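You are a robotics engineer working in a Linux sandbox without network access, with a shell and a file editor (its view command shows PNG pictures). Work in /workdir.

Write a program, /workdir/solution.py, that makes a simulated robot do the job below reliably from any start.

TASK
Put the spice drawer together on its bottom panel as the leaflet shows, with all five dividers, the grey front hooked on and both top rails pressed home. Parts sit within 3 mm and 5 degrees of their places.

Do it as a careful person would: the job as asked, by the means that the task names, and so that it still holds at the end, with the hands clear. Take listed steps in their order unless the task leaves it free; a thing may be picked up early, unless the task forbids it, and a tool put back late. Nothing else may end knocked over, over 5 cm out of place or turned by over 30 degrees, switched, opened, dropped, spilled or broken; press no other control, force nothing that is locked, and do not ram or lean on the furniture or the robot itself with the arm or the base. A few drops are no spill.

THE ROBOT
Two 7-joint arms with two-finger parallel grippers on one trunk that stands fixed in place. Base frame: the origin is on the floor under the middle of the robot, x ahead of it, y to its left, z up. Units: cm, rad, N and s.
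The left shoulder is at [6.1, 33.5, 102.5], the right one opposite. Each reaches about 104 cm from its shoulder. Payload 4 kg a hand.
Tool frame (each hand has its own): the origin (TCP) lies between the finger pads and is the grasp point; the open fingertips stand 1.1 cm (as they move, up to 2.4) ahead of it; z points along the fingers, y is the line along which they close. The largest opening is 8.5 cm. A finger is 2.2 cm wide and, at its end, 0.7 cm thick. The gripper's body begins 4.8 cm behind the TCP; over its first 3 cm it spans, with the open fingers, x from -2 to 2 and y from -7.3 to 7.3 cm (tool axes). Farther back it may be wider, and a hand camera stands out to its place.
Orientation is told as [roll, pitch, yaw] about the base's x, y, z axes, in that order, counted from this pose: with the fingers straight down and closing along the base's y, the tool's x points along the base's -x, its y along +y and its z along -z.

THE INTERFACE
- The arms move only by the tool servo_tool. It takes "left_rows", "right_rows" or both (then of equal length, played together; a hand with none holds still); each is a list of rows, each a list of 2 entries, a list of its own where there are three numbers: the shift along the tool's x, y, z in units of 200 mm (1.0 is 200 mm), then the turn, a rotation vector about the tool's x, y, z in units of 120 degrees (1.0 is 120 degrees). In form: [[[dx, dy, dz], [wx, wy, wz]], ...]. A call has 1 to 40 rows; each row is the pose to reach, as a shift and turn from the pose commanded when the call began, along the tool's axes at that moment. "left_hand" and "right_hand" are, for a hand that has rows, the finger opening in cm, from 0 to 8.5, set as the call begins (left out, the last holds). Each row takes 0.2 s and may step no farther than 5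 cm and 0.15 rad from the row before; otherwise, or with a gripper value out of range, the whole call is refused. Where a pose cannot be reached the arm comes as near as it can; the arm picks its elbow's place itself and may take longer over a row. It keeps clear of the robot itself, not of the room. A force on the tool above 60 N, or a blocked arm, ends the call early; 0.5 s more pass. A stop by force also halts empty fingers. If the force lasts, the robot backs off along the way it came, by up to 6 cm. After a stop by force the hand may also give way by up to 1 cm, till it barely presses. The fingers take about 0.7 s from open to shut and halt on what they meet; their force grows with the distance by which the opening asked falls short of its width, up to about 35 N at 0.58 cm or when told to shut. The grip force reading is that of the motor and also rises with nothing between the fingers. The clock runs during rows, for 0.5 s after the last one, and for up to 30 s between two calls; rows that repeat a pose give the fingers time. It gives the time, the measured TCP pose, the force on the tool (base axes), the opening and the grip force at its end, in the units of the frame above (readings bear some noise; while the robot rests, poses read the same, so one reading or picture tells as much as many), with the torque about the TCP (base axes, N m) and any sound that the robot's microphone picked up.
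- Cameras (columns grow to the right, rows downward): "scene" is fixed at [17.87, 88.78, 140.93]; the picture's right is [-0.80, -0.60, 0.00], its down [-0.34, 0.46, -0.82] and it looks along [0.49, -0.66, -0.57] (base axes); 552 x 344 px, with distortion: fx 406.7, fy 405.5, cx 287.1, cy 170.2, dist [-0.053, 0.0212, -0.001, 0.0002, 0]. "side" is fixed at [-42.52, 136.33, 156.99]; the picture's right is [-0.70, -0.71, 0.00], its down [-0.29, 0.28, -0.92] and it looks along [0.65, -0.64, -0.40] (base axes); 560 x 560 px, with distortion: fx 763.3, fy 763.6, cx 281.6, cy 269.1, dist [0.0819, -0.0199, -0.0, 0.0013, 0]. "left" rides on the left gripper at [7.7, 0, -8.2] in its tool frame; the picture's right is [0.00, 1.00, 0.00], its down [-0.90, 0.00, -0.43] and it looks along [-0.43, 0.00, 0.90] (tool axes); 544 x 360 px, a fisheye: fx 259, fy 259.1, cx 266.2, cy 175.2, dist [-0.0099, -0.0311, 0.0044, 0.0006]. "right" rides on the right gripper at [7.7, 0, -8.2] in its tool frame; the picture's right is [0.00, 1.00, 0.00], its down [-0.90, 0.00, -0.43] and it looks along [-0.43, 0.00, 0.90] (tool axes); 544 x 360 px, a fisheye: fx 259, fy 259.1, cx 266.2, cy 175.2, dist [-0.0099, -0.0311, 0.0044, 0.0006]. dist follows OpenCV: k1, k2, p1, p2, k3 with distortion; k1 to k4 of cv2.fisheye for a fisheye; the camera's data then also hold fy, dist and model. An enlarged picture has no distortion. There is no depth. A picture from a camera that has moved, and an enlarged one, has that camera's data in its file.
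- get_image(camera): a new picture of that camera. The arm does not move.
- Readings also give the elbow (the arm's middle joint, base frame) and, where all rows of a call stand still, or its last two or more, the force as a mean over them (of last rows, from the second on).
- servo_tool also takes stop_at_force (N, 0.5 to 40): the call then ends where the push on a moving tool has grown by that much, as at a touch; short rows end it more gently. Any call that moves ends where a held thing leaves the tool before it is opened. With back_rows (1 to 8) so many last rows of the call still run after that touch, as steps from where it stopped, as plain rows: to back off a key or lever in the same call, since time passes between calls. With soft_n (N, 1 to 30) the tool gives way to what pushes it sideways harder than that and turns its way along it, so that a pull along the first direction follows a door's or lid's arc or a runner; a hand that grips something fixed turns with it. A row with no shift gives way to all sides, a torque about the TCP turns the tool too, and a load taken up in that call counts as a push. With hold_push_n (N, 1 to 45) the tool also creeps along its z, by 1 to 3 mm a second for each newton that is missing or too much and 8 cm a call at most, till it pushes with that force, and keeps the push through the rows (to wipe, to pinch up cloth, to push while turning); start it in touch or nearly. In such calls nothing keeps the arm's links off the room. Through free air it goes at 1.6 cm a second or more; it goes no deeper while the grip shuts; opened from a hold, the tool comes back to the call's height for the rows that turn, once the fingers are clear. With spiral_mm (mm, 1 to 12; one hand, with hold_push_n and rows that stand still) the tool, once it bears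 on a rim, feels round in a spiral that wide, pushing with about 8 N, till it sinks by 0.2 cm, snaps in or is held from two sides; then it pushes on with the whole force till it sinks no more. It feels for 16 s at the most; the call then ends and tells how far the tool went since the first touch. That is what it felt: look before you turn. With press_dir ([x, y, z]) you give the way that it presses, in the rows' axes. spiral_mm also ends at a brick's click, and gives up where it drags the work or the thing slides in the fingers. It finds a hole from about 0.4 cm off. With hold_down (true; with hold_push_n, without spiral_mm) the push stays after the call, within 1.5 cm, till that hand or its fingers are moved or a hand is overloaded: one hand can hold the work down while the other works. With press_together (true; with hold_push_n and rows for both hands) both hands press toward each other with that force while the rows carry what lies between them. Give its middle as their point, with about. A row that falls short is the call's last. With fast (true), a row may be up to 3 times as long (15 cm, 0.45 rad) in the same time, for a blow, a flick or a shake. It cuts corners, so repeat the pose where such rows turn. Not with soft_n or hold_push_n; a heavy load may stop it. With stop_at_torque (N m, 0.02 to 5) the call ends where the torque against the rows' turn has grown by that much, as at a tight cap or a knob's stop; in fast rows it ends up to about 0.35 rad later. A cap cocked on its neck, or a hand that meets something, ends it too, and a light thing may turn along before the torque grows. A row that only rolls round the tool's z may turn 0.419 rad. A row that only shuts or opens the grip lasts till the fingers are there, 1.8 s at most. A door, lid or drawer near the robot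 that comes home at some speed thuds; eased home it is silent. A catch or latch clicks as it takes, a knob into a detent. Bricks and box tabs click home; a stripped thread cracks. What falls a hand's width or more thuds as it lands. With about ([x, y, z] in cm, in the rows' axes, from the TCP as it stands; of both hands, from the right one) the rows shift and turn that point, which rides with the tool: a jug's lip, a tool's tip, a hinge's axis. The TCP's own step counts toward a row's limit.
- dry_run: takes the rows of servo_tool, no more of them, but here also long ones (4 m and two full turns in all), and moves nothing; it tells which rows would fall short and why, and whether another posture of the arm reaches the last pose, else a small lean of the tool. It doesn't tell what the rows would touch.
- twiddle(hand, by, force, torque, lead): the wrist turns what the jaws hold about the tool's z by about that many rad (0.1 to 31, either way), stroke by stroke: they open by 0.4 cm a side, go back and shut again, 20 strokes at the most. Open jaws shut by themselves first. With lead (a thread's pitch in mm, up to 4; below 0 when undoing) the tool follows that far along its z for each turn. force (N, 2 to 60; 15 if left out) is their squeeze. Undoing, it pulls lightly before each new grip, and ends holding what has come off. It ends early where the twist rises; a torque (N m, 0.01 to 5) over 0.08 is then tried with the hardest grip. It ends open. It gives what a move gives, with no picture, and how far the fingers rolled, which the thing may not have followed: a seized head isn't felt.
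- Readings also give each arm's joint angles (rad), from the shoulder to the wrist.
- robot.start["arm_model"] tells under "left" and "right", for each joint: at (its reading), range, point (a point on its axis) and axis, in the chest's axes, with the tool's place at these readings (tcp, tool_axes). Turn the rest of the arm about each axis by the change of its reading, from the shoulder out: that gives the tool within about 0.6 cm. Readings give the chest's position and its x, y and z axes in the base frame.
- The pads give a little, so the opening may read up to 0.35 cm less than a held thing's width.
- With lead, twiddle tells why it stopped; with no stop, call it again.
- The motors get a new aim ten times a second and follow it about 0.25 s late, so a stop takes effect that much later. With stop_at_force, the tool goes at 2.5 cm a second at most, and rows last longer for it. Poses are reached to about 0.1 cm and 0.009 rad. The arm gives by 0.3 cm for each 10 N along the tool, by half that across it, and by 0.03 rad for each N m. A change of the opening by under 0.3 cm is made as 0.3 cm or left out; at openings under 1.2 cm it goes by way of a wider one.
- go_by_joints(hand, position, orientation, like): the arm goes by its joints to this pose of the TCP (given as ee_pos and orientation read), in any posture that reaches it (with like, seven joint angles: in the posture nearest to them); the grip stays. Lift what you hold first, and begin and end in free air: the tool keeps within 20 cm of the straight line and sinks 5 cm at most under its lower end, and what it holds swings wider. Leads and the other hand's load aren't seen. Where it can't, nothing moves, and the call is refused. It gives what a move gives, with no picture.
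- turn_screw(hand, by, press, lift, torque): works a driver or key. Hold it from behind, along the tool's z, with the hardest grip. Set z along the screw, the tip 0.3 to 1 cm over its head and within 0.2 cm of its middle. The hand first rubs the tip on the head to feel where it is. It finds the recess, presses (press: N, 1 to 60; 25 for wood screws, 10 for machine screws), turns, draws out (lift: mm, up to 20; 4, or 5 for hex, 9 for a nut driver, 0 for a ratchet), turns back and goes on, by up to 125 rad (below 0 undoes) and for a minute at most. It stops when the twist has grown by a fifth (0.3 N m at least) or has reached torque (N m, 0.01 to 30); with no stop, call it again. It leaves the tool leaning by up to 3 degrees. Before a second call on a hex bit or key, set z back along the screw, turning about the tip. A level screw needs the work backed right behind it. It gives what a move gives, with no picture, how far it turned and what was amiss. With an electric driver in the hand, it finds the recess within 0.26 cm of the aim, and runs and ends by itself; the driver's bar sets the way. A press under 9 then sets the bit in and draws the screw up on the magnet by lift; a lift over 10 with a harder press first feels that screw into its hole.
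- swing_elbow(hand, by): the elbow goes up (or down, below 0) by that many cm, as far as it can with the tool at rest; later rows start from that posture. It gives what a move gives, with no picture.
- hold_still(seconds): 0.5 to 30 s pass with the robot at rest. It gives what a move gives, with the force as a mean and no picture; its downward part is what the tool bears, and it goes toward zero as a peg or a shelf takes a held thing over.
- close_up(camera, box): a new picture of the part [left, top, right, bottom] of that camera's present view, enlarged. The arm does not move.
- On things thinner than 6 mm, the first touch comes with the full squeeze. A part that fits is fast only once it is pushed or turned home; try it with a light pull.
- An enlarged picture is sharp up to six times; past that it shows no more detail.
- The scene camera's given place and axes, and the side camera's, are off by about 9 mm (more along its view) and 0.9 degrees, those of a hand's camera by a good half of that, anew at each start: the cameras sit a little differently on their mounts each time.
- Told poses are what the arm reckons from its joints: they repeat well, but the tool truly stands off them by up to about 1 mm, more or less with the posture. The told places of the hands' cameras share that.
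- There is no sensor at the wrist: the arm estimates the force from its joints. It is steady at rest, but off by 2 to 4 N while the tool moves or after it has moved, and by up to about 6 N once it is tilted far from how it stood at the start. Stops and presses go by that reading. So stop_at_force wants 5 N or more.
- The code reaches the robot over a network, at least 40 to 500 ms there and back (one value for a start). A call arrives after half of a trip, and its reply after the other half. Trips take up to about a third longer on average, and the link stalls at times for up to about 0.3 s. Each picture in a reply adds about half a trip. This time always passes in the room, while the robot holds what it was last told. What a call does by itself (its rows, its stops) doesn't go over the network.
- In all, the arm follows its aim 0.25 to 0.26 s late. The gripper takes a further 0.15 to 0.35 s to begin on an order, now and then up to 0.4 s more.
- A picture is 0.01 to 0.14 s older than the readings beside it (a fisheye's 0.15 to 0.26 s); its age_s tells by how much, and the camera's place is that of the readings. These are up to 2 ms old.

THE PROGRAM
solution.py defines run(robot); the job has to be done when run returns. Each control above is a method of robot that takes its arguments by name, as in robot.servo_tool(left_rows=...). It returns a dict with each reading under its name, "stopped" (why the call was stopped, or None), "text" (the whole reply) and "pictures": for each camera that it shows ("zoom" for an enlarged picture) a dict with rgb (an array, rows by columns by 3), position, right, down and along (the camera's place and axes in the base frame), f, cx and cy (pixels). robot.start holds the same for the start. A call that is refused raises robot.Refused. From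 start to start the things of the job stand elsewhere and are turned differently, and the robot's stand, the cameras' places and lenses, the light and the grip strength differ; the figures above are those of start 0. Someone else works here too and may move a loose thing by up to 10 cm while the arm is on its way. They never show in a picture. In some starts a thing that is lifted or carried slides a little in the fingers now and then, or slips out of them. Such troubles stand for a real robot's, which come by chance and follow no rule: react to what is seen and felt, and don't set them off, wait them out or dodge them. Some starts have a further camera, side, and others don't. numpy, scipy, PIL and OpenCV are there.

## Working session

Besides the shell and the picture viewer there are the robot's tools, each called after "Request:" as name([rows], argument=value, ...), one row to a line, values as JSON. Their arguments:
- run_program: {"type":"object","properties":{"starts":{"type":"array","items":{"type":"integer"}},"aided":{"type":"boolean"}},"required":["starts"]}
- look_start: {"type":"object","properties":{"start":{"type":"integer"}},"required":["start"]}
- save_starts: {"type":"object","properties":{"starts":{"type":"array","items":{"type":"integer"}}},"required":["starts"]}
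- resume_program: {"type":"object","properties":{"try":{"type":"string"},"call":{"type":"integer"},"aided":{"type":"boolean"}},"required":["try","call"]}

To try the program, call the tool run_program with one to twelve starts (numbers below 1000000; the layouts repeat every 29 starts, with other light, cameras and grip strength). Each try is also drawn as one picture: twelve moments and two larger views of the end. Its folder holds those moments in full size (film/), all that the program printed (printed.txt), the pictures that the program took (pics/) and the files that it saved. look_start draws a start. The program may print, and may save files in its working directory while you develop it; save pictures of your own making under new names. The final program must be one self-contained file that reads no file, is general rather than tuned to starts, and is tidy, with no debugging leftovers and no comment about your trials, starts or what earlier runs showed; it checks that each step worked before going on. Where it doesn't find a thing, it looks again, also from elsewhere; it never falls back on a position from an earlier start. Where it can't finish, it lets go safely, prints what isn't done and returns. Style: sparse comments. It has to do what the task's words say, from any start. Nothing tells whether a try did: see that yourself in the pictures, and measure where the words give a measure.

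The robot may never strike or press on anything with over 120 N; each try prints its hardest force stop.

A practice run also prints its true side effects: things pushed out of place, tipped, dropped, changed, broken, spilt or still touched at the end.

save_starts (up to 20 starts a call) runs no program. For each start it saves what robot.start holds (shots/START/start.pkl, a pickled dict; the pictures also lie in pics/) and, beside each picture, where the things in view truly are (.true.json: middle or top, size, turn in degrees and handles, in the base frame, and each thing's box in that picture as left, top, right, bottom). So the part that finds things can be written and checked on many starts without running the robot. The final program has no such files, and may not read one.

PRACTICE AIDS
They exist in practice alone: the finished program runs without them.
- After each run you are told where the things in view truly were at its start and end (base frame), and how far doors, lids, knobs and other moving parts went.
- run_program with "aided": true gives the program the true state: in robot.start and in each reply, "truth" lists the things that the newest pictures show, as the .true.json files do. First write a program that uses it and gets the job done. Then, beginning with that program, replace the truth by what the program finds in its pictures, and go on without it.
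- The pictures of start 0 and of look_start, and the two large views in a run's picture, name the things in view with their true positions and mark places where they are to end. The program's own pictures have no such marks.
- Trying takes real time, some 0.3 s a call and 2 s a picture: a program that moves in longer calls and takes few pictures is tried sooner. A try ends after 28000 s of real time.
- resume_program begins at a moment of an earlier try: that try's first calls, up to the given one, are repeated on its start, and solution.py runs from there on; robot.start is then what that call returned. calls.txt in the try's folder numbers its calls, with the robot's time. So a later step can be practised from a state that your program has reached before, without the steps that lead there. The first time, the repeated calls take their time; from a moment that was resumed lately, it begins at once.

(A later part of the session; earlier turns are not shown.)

```bash
cd /workdir; cut -c1-215 runs/015_start71/trace.txt | grep -v "^      cand" | head -150
```

```text
  [2-5] view_of((65.000,20.000), left) -> view 
  [0-5] find_drawer() -> None panel@[72.78 19.03 74.35]/90.1 true panel[72.0, 19.4, 75.2]/0/t0/z[74.0, 76.4]
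  [5-14] calibrate(left) -> None [-0.439  0.596  0.4   -0.002 -0.004  0.   ] panel@[72.09 19.48 74.08]/90.1
  [14-16] view_of((74.087,-5.517)) -> view 
  [16-18] view_of((72.662,1.269)) -> view 
  found (light@[72.74 -6.08 74.89]/0.7,light@[ 72.86 -13.48  74.88]/0.7,dark@[72.8  -9.78 74.85]/0.8,dark@[72.71 -2.39 74.87]/0.8,light@[72.65  1.29 74.9 ]/0.8)
  [18-20] view_of((74.087,47.483)) -> view 
  [20-22] view_of((65.662,51.472)) -> view 
  found (end@[66.17 38.48 74.9 ]/-177.7,end@[65.85 47.15 74.91]/2.2,side@[66.01 42.82 74.9 ]/2.2,side@[65.67 51.52 74.9 ]/-177.7)
  [22-24] view_of((74.087,67.483)) -> view 
  found (front@[64.37 63.86 74.08]/22.9)
[24 t=56] make_room() ...
  [29-31] view_of((64.087,19.483), left) -> view 
  [29-31] find_drawer() -> None panel@[68.69 19.56 74.07]/90.8 true panel[68.6, 19.4, 75.2]/1/t0/z[74.0, 76.4]
  [36-39] view_of((64.087,19.483), left) -> view 
  [36-39] find_drawer() -> None panel@[65.87 19.38 74.07]/90.9 true panel[65.8, 19.3, 75.2]/1/t0/z[74.0, 76.4]
    !! call 43 servo_tool: stopped in row 1 (left hand): the held thing left the tool; the commanded pose is now the measured one []
  [44-46] view_of((64.087,19.483), left) -> view 
  [44-46] find_drawer() -> None panel@[65.24 19.44 74.06]/90.9 true panel[65.1, 19.3, 75.2]/1/t0/z[74.0, 76.4]
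[46 t=114] fit_next(side) ...
  [46-46] plan(side) -> left side@[65.67 51.52 74.9 ]/-177.7 -> [76.59 19.61 75.26]/90.9 cost 3.2 G [0.8 0.  5.6] tilt 0.70 
  [48-48] confirm(side@[65.67 51.52 74.9 ]/-177.7, view) -> True side@[65.63 51.43 74.9 ]/-177.7 0.89 true side[65.6, 51.4, 78.0]/-88/t0/z[74.8, 81.2]
  [46-53] take(left, side@[65.67 51.52 74.9 ]/-177.7, [0.84 0.   5.6 ]/180.0) -> True F [ 0.3 -0.9 -1.2] M [ 0.19  0.31 -0.02] w 1.27
  [54-55] sight(left) -> 0.998 hold [ 0.  -0.1 -0.1  0.   0.   0.2] base [-1.3  0.9 -0.2  0.   0.   1.6] true side[76.6, 19.5, 81.5]/-180/t0/z[78.3, 84.8]
  [56-58] sight(left) -> 0.983 hold [ 0.1 -0.  -0.3 -0.  -0.5 -1.6] base [ 0.4 -0.1 -0.   0.   0.   3.4] true side[76.5, 19.4, 79.9]/-180/t0/z[76.6, 83.1]
  [58-61] settle(left, [76.51 19.58 76.75]/91.2) -> None [ 0.1 -0.1  0.6 -2.6 -1.7 -1.4]
  [62-63] sight(left) -> 0.985 hold [-0.1 -0.1  0.   0.   0.4  0.7] base [-0.3  0.1  0.   0.   0.  -5.9] true side[76.5, 19.5, 79.2]/-179/t0/z[76.0, 82.4]
  [63-63] heights(left, [ -0.   -11.35   1.2 ]/-0.0) -> [0.777 0.794] miss [ 0.5  0.2  7.9 -1.1 -0.8  5.5] F [ 0.2 -1.8 -1.8] M [ 0.4   0.29 -0.12] w 1.27
  [63-63] heights(left, [ -0.   -11.35   1.2 ]/-0.0) -> [0.777 0.794] miss [ 0.5  0.2  7.9 -1.1 -0.8  5.5] F [ 0.2 -1.8 -1.8] M [ 0.4   0.29 -0.12] w 1.27
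  [64-64] heights(left, [ -0.   -11.35   1.2 ]/-0.0) -> [0.007 0.024] miss [ 0.5 -0.   0.2 -2.6 -0.8  6.8] F [ 0.7 -2.   2.1] M [ 0.43  0.45 -0.13] w 1.27
  [64-65] push(left, 8) -> None F [-0.5 -1.9  6.3] M [ 0.46  0.45 -0.12] w 1.27
  [69-71] check(left, side@[76.51 19.48 75.25]/90.8) -> True [0.3 0.1 0.  0.  0.  3.6] true side[76.5, 19.5, 78.4]/-179/t0/z[75.2, 81.6] panel[65.2, 19.3, 75.2]/1/t0/z[74.0, 76.4]
[71 t=155] fit_next(side) ...
  [71-71] plan(side) -> left side@[66.01 42.82 74.9 ]/2.2 -> [53.87 19.11 75.26]/-89.1 cost 0.1 G [-0.8  0.   5.6] tilt 0.70 
  [75-75] confirm(side@[66.01 42.82 74.9 ]/2.2, view) -> True side@[65.98 42.74 74.9 ]/2.4 0.96 true side[65.9, 42.7, 78.0]/92/t0/z[74.8, 81.2]
  [71-80] take(left, side@[66.01 42.82 74.9 ]/2.2, [-0.84  0.    5.6 ]/0.0) -> True F [ 0.7 -0.6 -1.8] M [0.12 0.21 0.01] w 1.32
  [81-82] sight(left) -> 0.977 hold [-0.1 -0.  -0.1  0.   0.1  0.6] base [ 1.3  1.1 -0.5  0.   0.   0.2] true side[53.9, 19.1, 81.5]/1/t0/z[78.3, 84.8]
  [83-85] sight(left) -> 0.991 hold [-0.2 -0.1 -0.3  0.   0.9 -0.8] base [ 0.2 -1.3 -0.1  0.   0.  -2.8] true side[53.8, 19.2, 79.8]/1/t0/z[76.6, 83.1]
  [85-90] settle(left, [53.89 19.29 76.7 ]/-89.2) -> None [ 0.1 -0.1 -0.3 -0.7  1.2  1. ]
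  [91-92] sight(left) -> 0.963 hold [-0.1 -0.  -0.2  0.   0.7  2.3] base [-0.4  0.2 -0.1  0.   0.   3.7] true side[53.9, 19.2, 79.2]/1/t0/z[75.9, 82.4]
  [92-92] heights(left, [ 0.   11.35  1.2 ]/180.0) -> [0.821 0.798] miss [-0.3 -0.3  8.1 -4.5  1.  -0.8] F [-1.1 -1.6 -2.2] M [ 0.07  0.43 -0.27] w 1.27
  [92-92] heights(left, [ 0.   11.35  1.2 ]/180.0) -> [0.821 0.798] miss [-0.3 -0.3  8.1 -4.5  1.  -0.8] F [-1.1 -1.6 -2.2] M [ 0.07  0.43 -0.27] w 1.27
  [93-93] heights(left, [ 0.   11.35  1.2 ]/180.0) -> [0.041 0.018] miss [-1.   0.9  0.3 -0.7  1.  -0.6] F [-1.1 -0.1  3.6] M [ 0.18  0.38 -0.2 ] w 1.27
  [93-94] push(left, 8) -> None F [-1.8  0.2  7.7] M [ 0.22  0.48 -0.18] w 1.27
  [98-100] check(left, side@[53.87 19.2  75.19]/-89.0) -> True [-0.7  0.3  0.   0.   0.  -0.7] true side[54.0, 19.3, 78.4]/1/t0/z[75.2, 81.6] panel[65.3, 19.4, 75.2]/1/t0/z[74.0, 76.4]
[100 t=201] fit_next(end) ...
  [100-100] plan(end) -> left end@[66.17 38.48 74.9 ]/-177.7 -> [65.13 30.24 75.19]/-179.1 cost 0.0 G [0.7 0.  5.6] tilt 0.55 
  [102-102] confirm(end@[66.17 38.48 74.9 ]/-177.7, view) -> True end@[66.14 38.42 74.9 ]/-177.7 0.86 true end[66.1, 38.4, 77.6]/-88/t0/z[74.8, 80.4]
  [100-107] take(left, end@[66.17 38.48 74.9 ]/-177.7, [0.68 0.   5.6 ]/180.0) -> True F [ 0.1  0.  -2.1] M [ 0.09  0.22 -0.12] w 1.2
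  [108-109] sight(left) -> 0.911 hold [-0.  -0.  -0.1 -0.  -0.1 -0. ] base [ 0.2 -0.9  0.4  0.   0.  -0.3] true end[65.2, 30.2, 85.5]/-90/t0/z[82.7, 88.4]
  [110-112] sight(left) -> 0.978 hold [ 0.   0.1 -0.2 -0.1 -1.  -1.3] base [-0.3  0.2  0.1  0.   0.   0.3] true end[65.2, 30.3, 83.9]/-90/t0/z[81.0, 86.7]
  [112-124] settle(left, [65.2  30.24 81.14]/-179.1) -> None [-0.1  0.2  0.2  1.1 -4.6  1.6]
  [125-126] sight(left) -> 0.958 hold [-0.  -0.1 -0.1 -0.   0.1 -0.8] base [ 0.3 -0.6  0.4  0.   0.  -0.5] true end[65.2, 30.3, 83.2]/-89/t0/z[80.4, 86.0]
  [126-126] heights(left, [10.9  0.   1.2]/90.0) -> [5.1   5.179] miss [ 0.4  0.4 51.4  1.2 -3.6  2.1] F [ 0.6 -0.8 -0.9] M [0.23 0.32 0.17] w 1.2
  [126-126] heights(left, [10.9  0.   1.2]/90.0) -> [5.1   5.179] miss [ 0.4  0.4 51.4  1.2 -3.6  2.1] F [ 0.6 -0.8 -0.9] M [0.23 0.32 0.17] w 1.2
  [127-127] heights(left, [10.9  0.   1.2]/90.0) -> [-0.027  0.008] miss [-0.1  0.7 -0.1  1.2 -1.6  2.1] F [-0.6 -0.6  2.3] M [0.05 0.09 0.11] w 1.2
  [127-128] push(left, 8) -> None F [-1.8 -0.6  7. ] M [0.05 0.47 0.13] w 1.2
  [132-134] check(left, end@[65.27 30.27 75.27]/-179.1) -> True [0.1 0.2 0.  0.  0.  3.8] true end[65.2, 30.2, 78.0]/-89/t0/z[75.2, 80.8] panel[65.3, 19.4, 75.2]/1/t0/z[74.0, 76.4]
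[134 t=254] fit_next(end) ...
  [134-134] plan(end) -> left end@[65.85 47.15 74.91]/2.2 -> [65.58  8.5  75.23]/0.8 cost 0.0 G [-0.7  0.   5.6] tilt 0.55 
  [136-136] confirm(end@[65.85 47.15 74.91]/2.2, view) -> True end@[65.83 47.11 74.91]/2.4 0.90 true end[65.7, 47.1, 77.6]/92/t0/z[74.8, 80.4]
  [134-142] take(left, end@[65.85 47.15 74.91]/2.2, [-0.68  0.    5.6 ]/0.0) -> True F [ 0.8 -1.6 -1.2] M [0.   0.41 0.  ] w 1.2
  [144-145] sight(left) -> 0.979 hold [-0.1 -0.1 -0.   0.  -0.1  1.7] base [-0.8  0.5  0.   0.   0.   0.7] true end[65.5, 8.5, 85.6]/91/t0/z[82.8, 88.4]
  [146-148] sight(left) -> 0.978 hold [-0.2 -0.1 -0.3  0.   1.  -0.2] base [ 0.   0.5  0.3  0.   0.  -2.7] true end[65.5, 8.5, 83.9]/91/t0/z[81.1, 86.8]
  [148-156] settle(left, [65.44  8.43 81.17]/0.8) -> None [ 0.   0.   0.6 -0.9  3.   1.1]
  [157-158] sight(left) -> 0.981 hold [-0.  -0.  -0.1 -0.   0.1  2. ] base [ 0.3 -0.4  0.1  0.   0.   2.3] true end[65.5, 8.5, 83.2]/91/t0/z[80.4, 86.1]
  [158-158] heights(left, [-10.9   0.    1.2]/-90.0) -> [5.267 5.221] miss [-0.4 -0.4 52.4 -0.9  2.1  2.3] F [-0.6 -1.  -1.1] M [-0.01  0.28  0.1 ] w 1.2
  [158-158] heights(left, [-10.9   0.    1.2]/-90.0) -> [5.267 5.221] miss [-0.4 -0.4 52.4 -0.9  2.1  2.3] F [-0.6 -1.  -1.1] M [-0.01  0.28  0.1 ] w 1.2
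  [159-159] heights(left, [-10.9   0.    1.2]/-90.0) -> [0.016 0.014] miss [ 0.  -0.3  0.2 -2.6  0.1  3.2] F [-0.9 -1.1  3.2] M [0.13 0.47 0.11] w 1.2
  [159-160] push(left, 8) -> None F [-2.6  0.1  8.5] M [0.17 0.44 0.12] w 1.2
  [164-166] check(left, end@[65.52  8.46 75.28]/0.8) -> True [0.3 0.2 0.  0.  0.  0.9] true end[65.5, 8.5, 78.0]/91/t0/z[75.2, 80.8] panel[65.3, 19.4, 75.2]/1/t0/z[74.0, 76.4]
[166 t=305] fit_next(dark) ...
  [166-166] plan(dark) -> left dark@[72.8  -9.78 74.85]/0.8 -> [69.01 19.4  75.25]/-89.1 cost 0.1 G [-0.7  0.   5. ] tilt 0.55 
  [168-168] confirm(dark@[72.8  -9.78 74.85]/0.8, view) -> True dark@[72.76 -9.85 74.85]/0.7 0.89 true dark[72.7, -9.8, 77.3]/-90/t0/z[74.8, 79.8]
  [166-173] take(left, dark@[72.8  -9.78 74.85]/0.8, [-0.68  0.    5.  ]/0.0) -> True F [ 1.4 -0.7 -2.2] M [ 0.01  0.22 -0.23] w 0.6
  [174-175] sight(left) -> 0.961 hold [-0.1  0.2  0.2 -0.   0.4  0.7] base [ 0.2  0.3 -0.1  0.   0.   0.4] true dark[69.1, 19.4, 85.3]/-179/t0/z[82.8, 87.8]
  [176-178] sight(left) -> 0.975 hold [-0.2  0.1  0.1 -0.1 -0.4 -0.7] base [ 0.4  0.2 -0.3  0.   0.  -0.6] true dark[69.0, 19.3, 83.6]/-179/t0/z[81.1, 86.1]
  [178-182] settle(left, [68.95 19.47 81.11]/-89.2) -> None [ 0.3  0.1  0.2 -1.6  1.9  0.9]
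  [183-184] sight(left) -> 0.968 hold [-0.   0.2  0.1 -0.  -0.2  0.1] base [-0.3 -0.2  0.   0.   0.   0.3] true dark[69.0, 19.4, 82.9]/-179/t0/z[80.4, 85.5]
  [184-184] heights(left, [ 0.  -3.6  1.2]/180.0) -> [5.25  5.204] miss [-0.2 -0.1 52.3 -1.5  2.1 -0.1] F [ 0.3 -1.5 -1.4] M [0.27 0.17 0.04] w 0.6
  [184-184] heights(left, [ 0.  -3.6  1.2]/180.0) -> [5.25  5.204] miss [-0.2 -0.1 52.3 -1.5  2.1 -0.1] F [ 0.3 -1.5 -1.4] M [0.27 0.17 0.04] w 0.6
  [185-185] heights(left, [ 0.  -3.6  1.2]/180.0) -> [0.029 0.028] miss [-0.   0.   0.3  0.2  0.1  0.9] F [ 0.8 -1.8  4.1] M [ 0.18  0.36 -0.13] w 0.6
  [185-186] push(left, 8) -> None F [-1.1 -1.3  8.4] M [ 0.29  0.45 -0.07] w 0.6
  [190-192] check(left, dark@[68.99 19.43 75.22]/90.9) -> True [ 0.  -0.3  0.   0.   0.   1.5] true dark[69.0, 19.4, 77.7]/-179/t0/z[75.2, 80.2] panel[65.3, 19.4, 75.2]/1/t0/z[74.0, 76.4]
[192 t=349] fit_next(dark) ...
  [192-192] plan(dark) -> left dark@[72.71 -2.39 74.87]/0.8 -> [61.8  19.29 75.24]/-89.1 cost 0.0 G [-0.7  0.   5. ] tilt 0.55 
  [194-194] confirm(dark@[72.71 -2.39 74.87]/0.8, view) -> True dark@[72.71 -2.41 74.87]/0.8 0.92 true dark[72.6, -2.4, 77.3]/-90/t0/z[74.8, 79.8]
  [192-199] take(left, dark@[72.71 -2.39 74.87]/0.8, [-0.68  0.    5.  ]/0.0) -> True F [-0.1 -0.4 -1.2] M [-0.07 -0.08 -0.09] w 0.6
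  [200-201] sight(left) -> 0.978 hold [-0.1  0.1  0.2  0.  -0.3 -0. ] base [ 0.5  0.4 -0.2  0.   0.  -0.8] true dark[61.8, 19.3, 85.3]/-179/t0/z[82.7, 87.8]
  [202-204] sight(left) -> 0.986 hold [-0.2  0.1  0.1 -0.  -0.4 -1.2] base [-0.3 -0.4  0.1  0.   0.  -1.4] true dark[61.8, 19.3, 83.6]/-179/t0/z[81.0, 86.1]
  [204-211] settle(left, [61.8  19.32 81.13]/-89.3) -> None [ 0.  -0.2 -0.3 -2.9  1.4 -1.2]
  [212-213] sight(left) -> 0.961 hold [-0.1  0.2  0.2 -0.  -0.1  0.3] base [0.1 0.2 0.1 0.  0.  1. ] true dark[61.8, 19.3, 82.9]/-179/t0/z[80.4, 85.4]
  [213-213] heights(left, [0.  3.6 1.2]/180.0) -> [5.203 5.163] miss [ 0.1  0.2 51.8 -2.9  1.8 -1.3] F [ 1.5 -1.6 -1. ] M [ 0.14  0.34 -0.03] w 0.6
  [213-213] heights(left, [0.  3.6 1.2]/180.0) -> [5.203 5.163] miss [ 0.1  0.2 51.8 -2.9  1.8 -1.3] F [ 1.5 -1.6 -1. ] M [ 0.14  0.34 -0.03] w 0.6
  [214-214] heights(left, [0.  3.6 1.2]/180.0) -> [ 0.012 -0.027] miss [ 0.2  0.5 -0.1 -1.2  1.8 -0.2] F [-0.3 -0.5  3.7] M [0.09 0.38 0.  ] w 0.6
  [214-215] push(left, 8) -> None F [-1.3 -0.3  6.9] M [0.11 0.41 0.07] w 0.6
  [219-221] check(left, dark@[61.79 19.32 75.24]/90.8) -> True [-0.4 -0.5  0.   0.   0.   1.6] true dark[61.8, 19.2, 77.7]/-179/t0/z[75.2, 80.2] panel[65.3, 19.3, 75.2]/1/t0/z[74.0, 76.4]
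[221 t=398] fit_next(light) ...
  [221-221] plan(light) -> left light@[ 72.86 -13.48  74.88]/0.7 -> [65.43 19.35 75.22]/0.8 cost 0.1 G [-0.8  0.   5. ] tilt 0.70 
  [223-223] confirm(light@[ 72.86 -13.48  74.88]/0.7, view) -> True light@[ 72.82 -13.55  74.88]/0.8 1.00 true light[72.7, -13.5, 77.3]/-90/t0/z[74.8, 79.8]
  [221-229] take(left, light@[ 72.86 -13.48  74.88]/0.7, [-0.84  0.    5.  ]/0.0) -> True F [ 0.4 -1.7 -1.4] M [0.2  0.16 0.04] w 0.6
  [230-231] sight(left) -> 0.979 hold [ 0.   0.1  0.1  0.  -0.2  1.4] base [-0.4 -0.2  0.4  0.   0.   1.5] true light[65.3, 19.4, 85.2]/-89/t0/z[82.7, 87.7]
  [233-235] sight(left) -> 0.986 hold [-0.1  0.1 -0.   0.   0.2  0.8] base [ 0.   0.   0.2  0.   0.  -0.2] true light[65.4, 19.4, 83.7]/-89/t0/z[81.1, 86.2]
  [235-240] settle(left, [65.44 19.3  81.19]/0.8) -> None [0.1 0.2 0.1 1.3 0.2 1.3]
  [241-242] sight(left) -> 0.982 hold [-0.   0.   0.   0.   0.1  1.3] base [0.2 0.1 0.3 0.  0.  0.6] true light[65.4, 19.3, 83.0]/-89/t0/z[80.4, 85.5]
  [242-242] heights(left, [0.  0.  1.2]/-90.0) -> [5.162 5.163] miss [-0.  -0.3 51.6  2.1 -0.  -1.1] F [ 0.2 -0.4 -0.6] M [0.09 0.31 0.02] w 0.6
  [242-242] heights(left, [0.  0.  1.2]/-90.0) -> [5.162 5.163] miss [-0.  -0.3 51.6  2.1 -0.  -1.1] F [ 0.2 -0.4 -0.6] M [0.09 0.31 0.02] w 0.6
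  [243-243] heights(left, [0.  0.  1.2]/-90.0) -> [-0.058 -0.058] miss [-0.  -0.2 -0.6  1.3 -0.  -1.7] F [ 1.4 -1.5  2.9] M [0.05 0.68 0.33] w 0.6
  [243-244] push(left, 8) -> None F [-0.4 -1.1  7.2] M [0.01 0.23 0.3 ] w 0.6
  [249-251] check(left, light@[65.44 19.33 75.32]/-179.1) -> True [0.2 0.  0.  0.  0.  2.3] true light[65.4, 19.3, 77.7]/-89/t0/z[75.2, 80.2] panel[65.3, 19.3, 75.2]/1/t0/z[74.0, 76.4]
[251 t=447] fit_next(light) ...
  [251-251] plan(light) -> left light@[72.74 -6.08 74.89]/0.7 -> [65.57 13.86 75.33]/0.9 cost 0.0 G [-0.7  0.   5. ] tilt 0.55 
  [254-254] confirm(light@[72.74 -6.08 74.89]/0.7, view) -> True light@[72.74 -6.1  74.89]/0.9 0.86 true light[72.6, -6.1, 77.3]/-89/t0/z[74.8, 79.8]
  [251-259] take(left, light@[72.74 -6.08 74.89]/0.7, [-0.68  0.    5.  ]/0.0) -> True F [ 0.3 -0.8 -0.8] M [ 0.09  0.28 -0.05] w 0.6
  [260-261] sight(left) -> 0.975 hold [-0.1  0.  -0.   0.   0.2  0.6] base [ 0.2  0.7 -0.4  0.   0.  -2.8] true light[65.4, 13.8, 85.3]/-89/t0/z[82.8, 87.8]
  [262-264] sight(left) -> 0.984 hold [-0.2  0.  -0.1 -0.   0.1 -0.3] base [ 0.2 -0.2 -0.3  0.   0.  -0.8] true light[65.4, 13.9, 83.6]/-89/t0/z[81.1, 86.1]
  [264-277] settle(left, [65.48 13.9  81.16]/0.7) -> None [-0.6  0.2 -0.6  1.5  2.3 -0.5]
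  [278-279] sight(left) -> 0.975 hold [-0.   0.   0.   0.   0.   1.6] base [-0.1 -0.3  0.3  0.   0.   2. ] true light[65.4, 13.9, 82.9]/-89/t0/z[80.4, 85.4]
  [279-279] heights(left, [-5.4  0.   1.2]/-90.0) -> [5.12  5.072] miss [-0.8  0.2 51.   1.5  2.2  0.1] F [ 1.  -0.6 -0.5] M [0.05 0.18 0.26] w 0.6
  [279-279] heights(left, [-5.4  0.   1.2]/-90.0) -> [5.12  5.072] miss [-0.8  0.2 51.   1.5  2.2  0.1] F [ 1.  -0.6 -0.5] M [0.05 0.18 0.26] w 0.6
  [280-280] heights(left, [-5.4  0.   1.2]/-90.0) -> [-0.03  -0.035] miss [-0.3  0.1 -0.3 -0.2  0.2 -0.9] F [-0.6 -1.2  2.4] M [0.03 0.38 0.19] w 0.6
  [280-281] push(left, 8) -> None F [-3.6  0.1  9. ] M [0.07 0.31 0.18] w 0.6
  [285-287] check(left, light@[65.53 13.89 75.29]/-179.2) -> True [0.5 0.  0.  0.  0.  1.1] true light[65.4, 13.9, 77.7]/-89/t0/z[75.2, 80.2] panel[65.3, 19.3, 75.2]/1/t0/z[74.0, 76.4]
[287 t=503] fit_next(light) ...
  [287-287] plan(light) -> left light@[72.65  1.29 74.9 ]/0.8 -> [65.41 24.67 75.29]/0.9 cost 0.0 G [-0.7  0.   5. ] tilt 0.55 
  [289-289] confirm(light@[72.65  1.29 74.9 ]/0.8, view) -> True light@[72.65  1.32 74.9 ]/1.0 0.86 true light[72.6, 1.3, 77.3]/-89/t0/z[74.8, 79.8]
  [287-294] take(left, light@[72.65  1.29 74.9 ]/0.8, [-0.68  0.    5.  ]/0.0) -> True F [ 1.  -1.2 -1.7] M [ 0.11  0.27 -0.07] w 0.6
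  [295-296] sight(left) -> 0.985 hold [-0.   0.1  0.  -0.   0.   1. ] base [ 0.6  0.  -0.2  0.   0.  -0. ] true light[65.4, 24.6, 85.3]/-89/t0/z[82.8, 87.8]
  [297-299] sight(left) -> 0.986 hold [-0.2  0.  -0.1 -0.   0.3  0. ] base [-0.4  0.2 -0.2  0.   0.  -0.9] true light[65.4, 24.8, 83.5]/-89/t0/z[81.0, 86.1]
  [299-302] settle(left, [65.38 24.68 81.16]/0.8) -> None [-0.1 -0.1  0.2  0.4  3.  -0.8]
  [303-304] sight(left) -> 0.958 hold [-0.   0.   0.   0.   0.1  1.7] base [-0.1 -0.2  0.1  0.   0.   0.2] true light[65.4, 24.7, 82.8]/-89/t0/z[80.3, 85.4]
  [304-304] heights(left, [5.4 0.  1.2]/-90.0) -> [5.16  5.054] miss [-0.2 -0.  51.1  0.4  4.8 -0. ] F [ 0.5 -1.3 -0.2] M [0.11 0.33 0.32] w 0.6
  [304-304] heights(left, [5.4 0.  1.2]/-90.0) -> [5.16  5.054] miss [-0.2 -0.  51.1  0.4  4.8 -0. ] F [ 0.5 -1.3 -0.2] M [0.11 0.33 0.32] w 0.6
  [305-305] heights(left, [5.4 0.  1.2]/-90.0) -> [0.028 0.011] miss [-0.6  0.2  0.2  0.4  0.8 -0. ] F [-0.2 -0.2  2.7] M [-0.02  0.45  0.07] w 0.6
  [305-306] push(left, 8) -> None F [-1.8  0.2  7.4] M [0.01 0.04 0.1 ] w 0.6
  [310-312] check(left, light@[65.42 24.68 75.27]/-179.2) -> True [ 0.1  0.1  0.   0.   0.  -1.1] true light[65.3, 24.7, 77.7]/-89/t0/z[75.2, 80.2] panel[65.4, 19.3, 75.2]/1/t0/z[74.0, 76.4]
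[312 t=544] fit_next(front) ...
  [312-312] plan(front) -> left front@[64.37 63.86 74.08]/22.9 -> [65.7   5.85 74.31]/0.9 cost 0.1 G [-0.8  0.   9.5] tilt 0.70 
  [314-314] confirm(front@[64.37 63.86 74.08]/22.9, view) -> True front@[64.4  63.83 74.08]/23.0 0.88 true front[64.2, 64.0, 78.4]/113/t0/z[74.0, 82.8]
  [312-319] take(left, front@[64.37 63.86 74.08]/22.9, [-0.84  0.    9.47]/0.0) -> True F [-0.2 -1.1 -3.6] M [0.12 0.15 0.06] w 1.8
  [320-321] sight(left) -> 0.845 hold [-0.1  0.  -0.   0.  -0.1  0.9] base [-0.3  0.8  0.3  0.   0.  -1.5] true front[65.6, 5.3, 86.2]/91/t0/z[81.8, 90.6]
  [323-325] sight(left) -> 0.938 hold [-0.3  0.  -0.   0.1 -0.2 -0.2] base [-0.  -0.1 -0.2  0.   0.  -0.6] true front[65.5, 6.1, 80.4]/90/t1/z[75.9, 84.8]
  [325-331] settle(left, [65.62  5.7  76.02]/0.8) -> None [-0.   0.1 -0.4  0.9  2.2  1.8]
  [332-333] sight(left) -> 0.950 hold [-0.1  0.2  0.2 -0.  -1.2 -0.1] base [ 0.9  0.2 -0.   0.   0.   1. ] true front[65.6, 6.0, 79.6]/91/t1/z[75.1, 84.1]
  [333-333] heights(left, [-13.45   0.     0.25]/-90.0) -> [0.985 0.958] miss [  0.1  -1.9   9.7 -24.1   1.2   0.5] F [ 0.1  0.2 -2.6] M [0.02 0.49 0.04] w 1.8
  [333-333] heights(left, [-13.45   0.     0.25]/-90.0) -> [0.985 0.958] miss [  0.1  -1.9   9.7 -24.1   1.2   0.5] F [ 0.1  0.2 -2.6] M [0.02 0.49 0.04] w 1.8
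  [334-334] heights(left, [-13.45   0.     0.25]/-90.0) -> [ 0.005 -0.001] miss [  0.7  -1.3   0.  -21.1   0.3   2.1] F [0.9 0.2 1.3] M [0.16 0.25 0.15] w 1.8
  [337-339] check(left, front@[65.6   5.9  74.32]/0.8) -> True [ 0.7 -0.1  0.   0.   0.  -0.7] true front[65.6, 6.1, 78.6]/91/t1/z[74.1, 83.0] panel[65.4, 19.3, 75.2]/1/t0/z[74.0, 76.4]
[339 t=587] fit_next(rail) ...
  [339-341] view_of((74.087,-18.517)) -> view 
```

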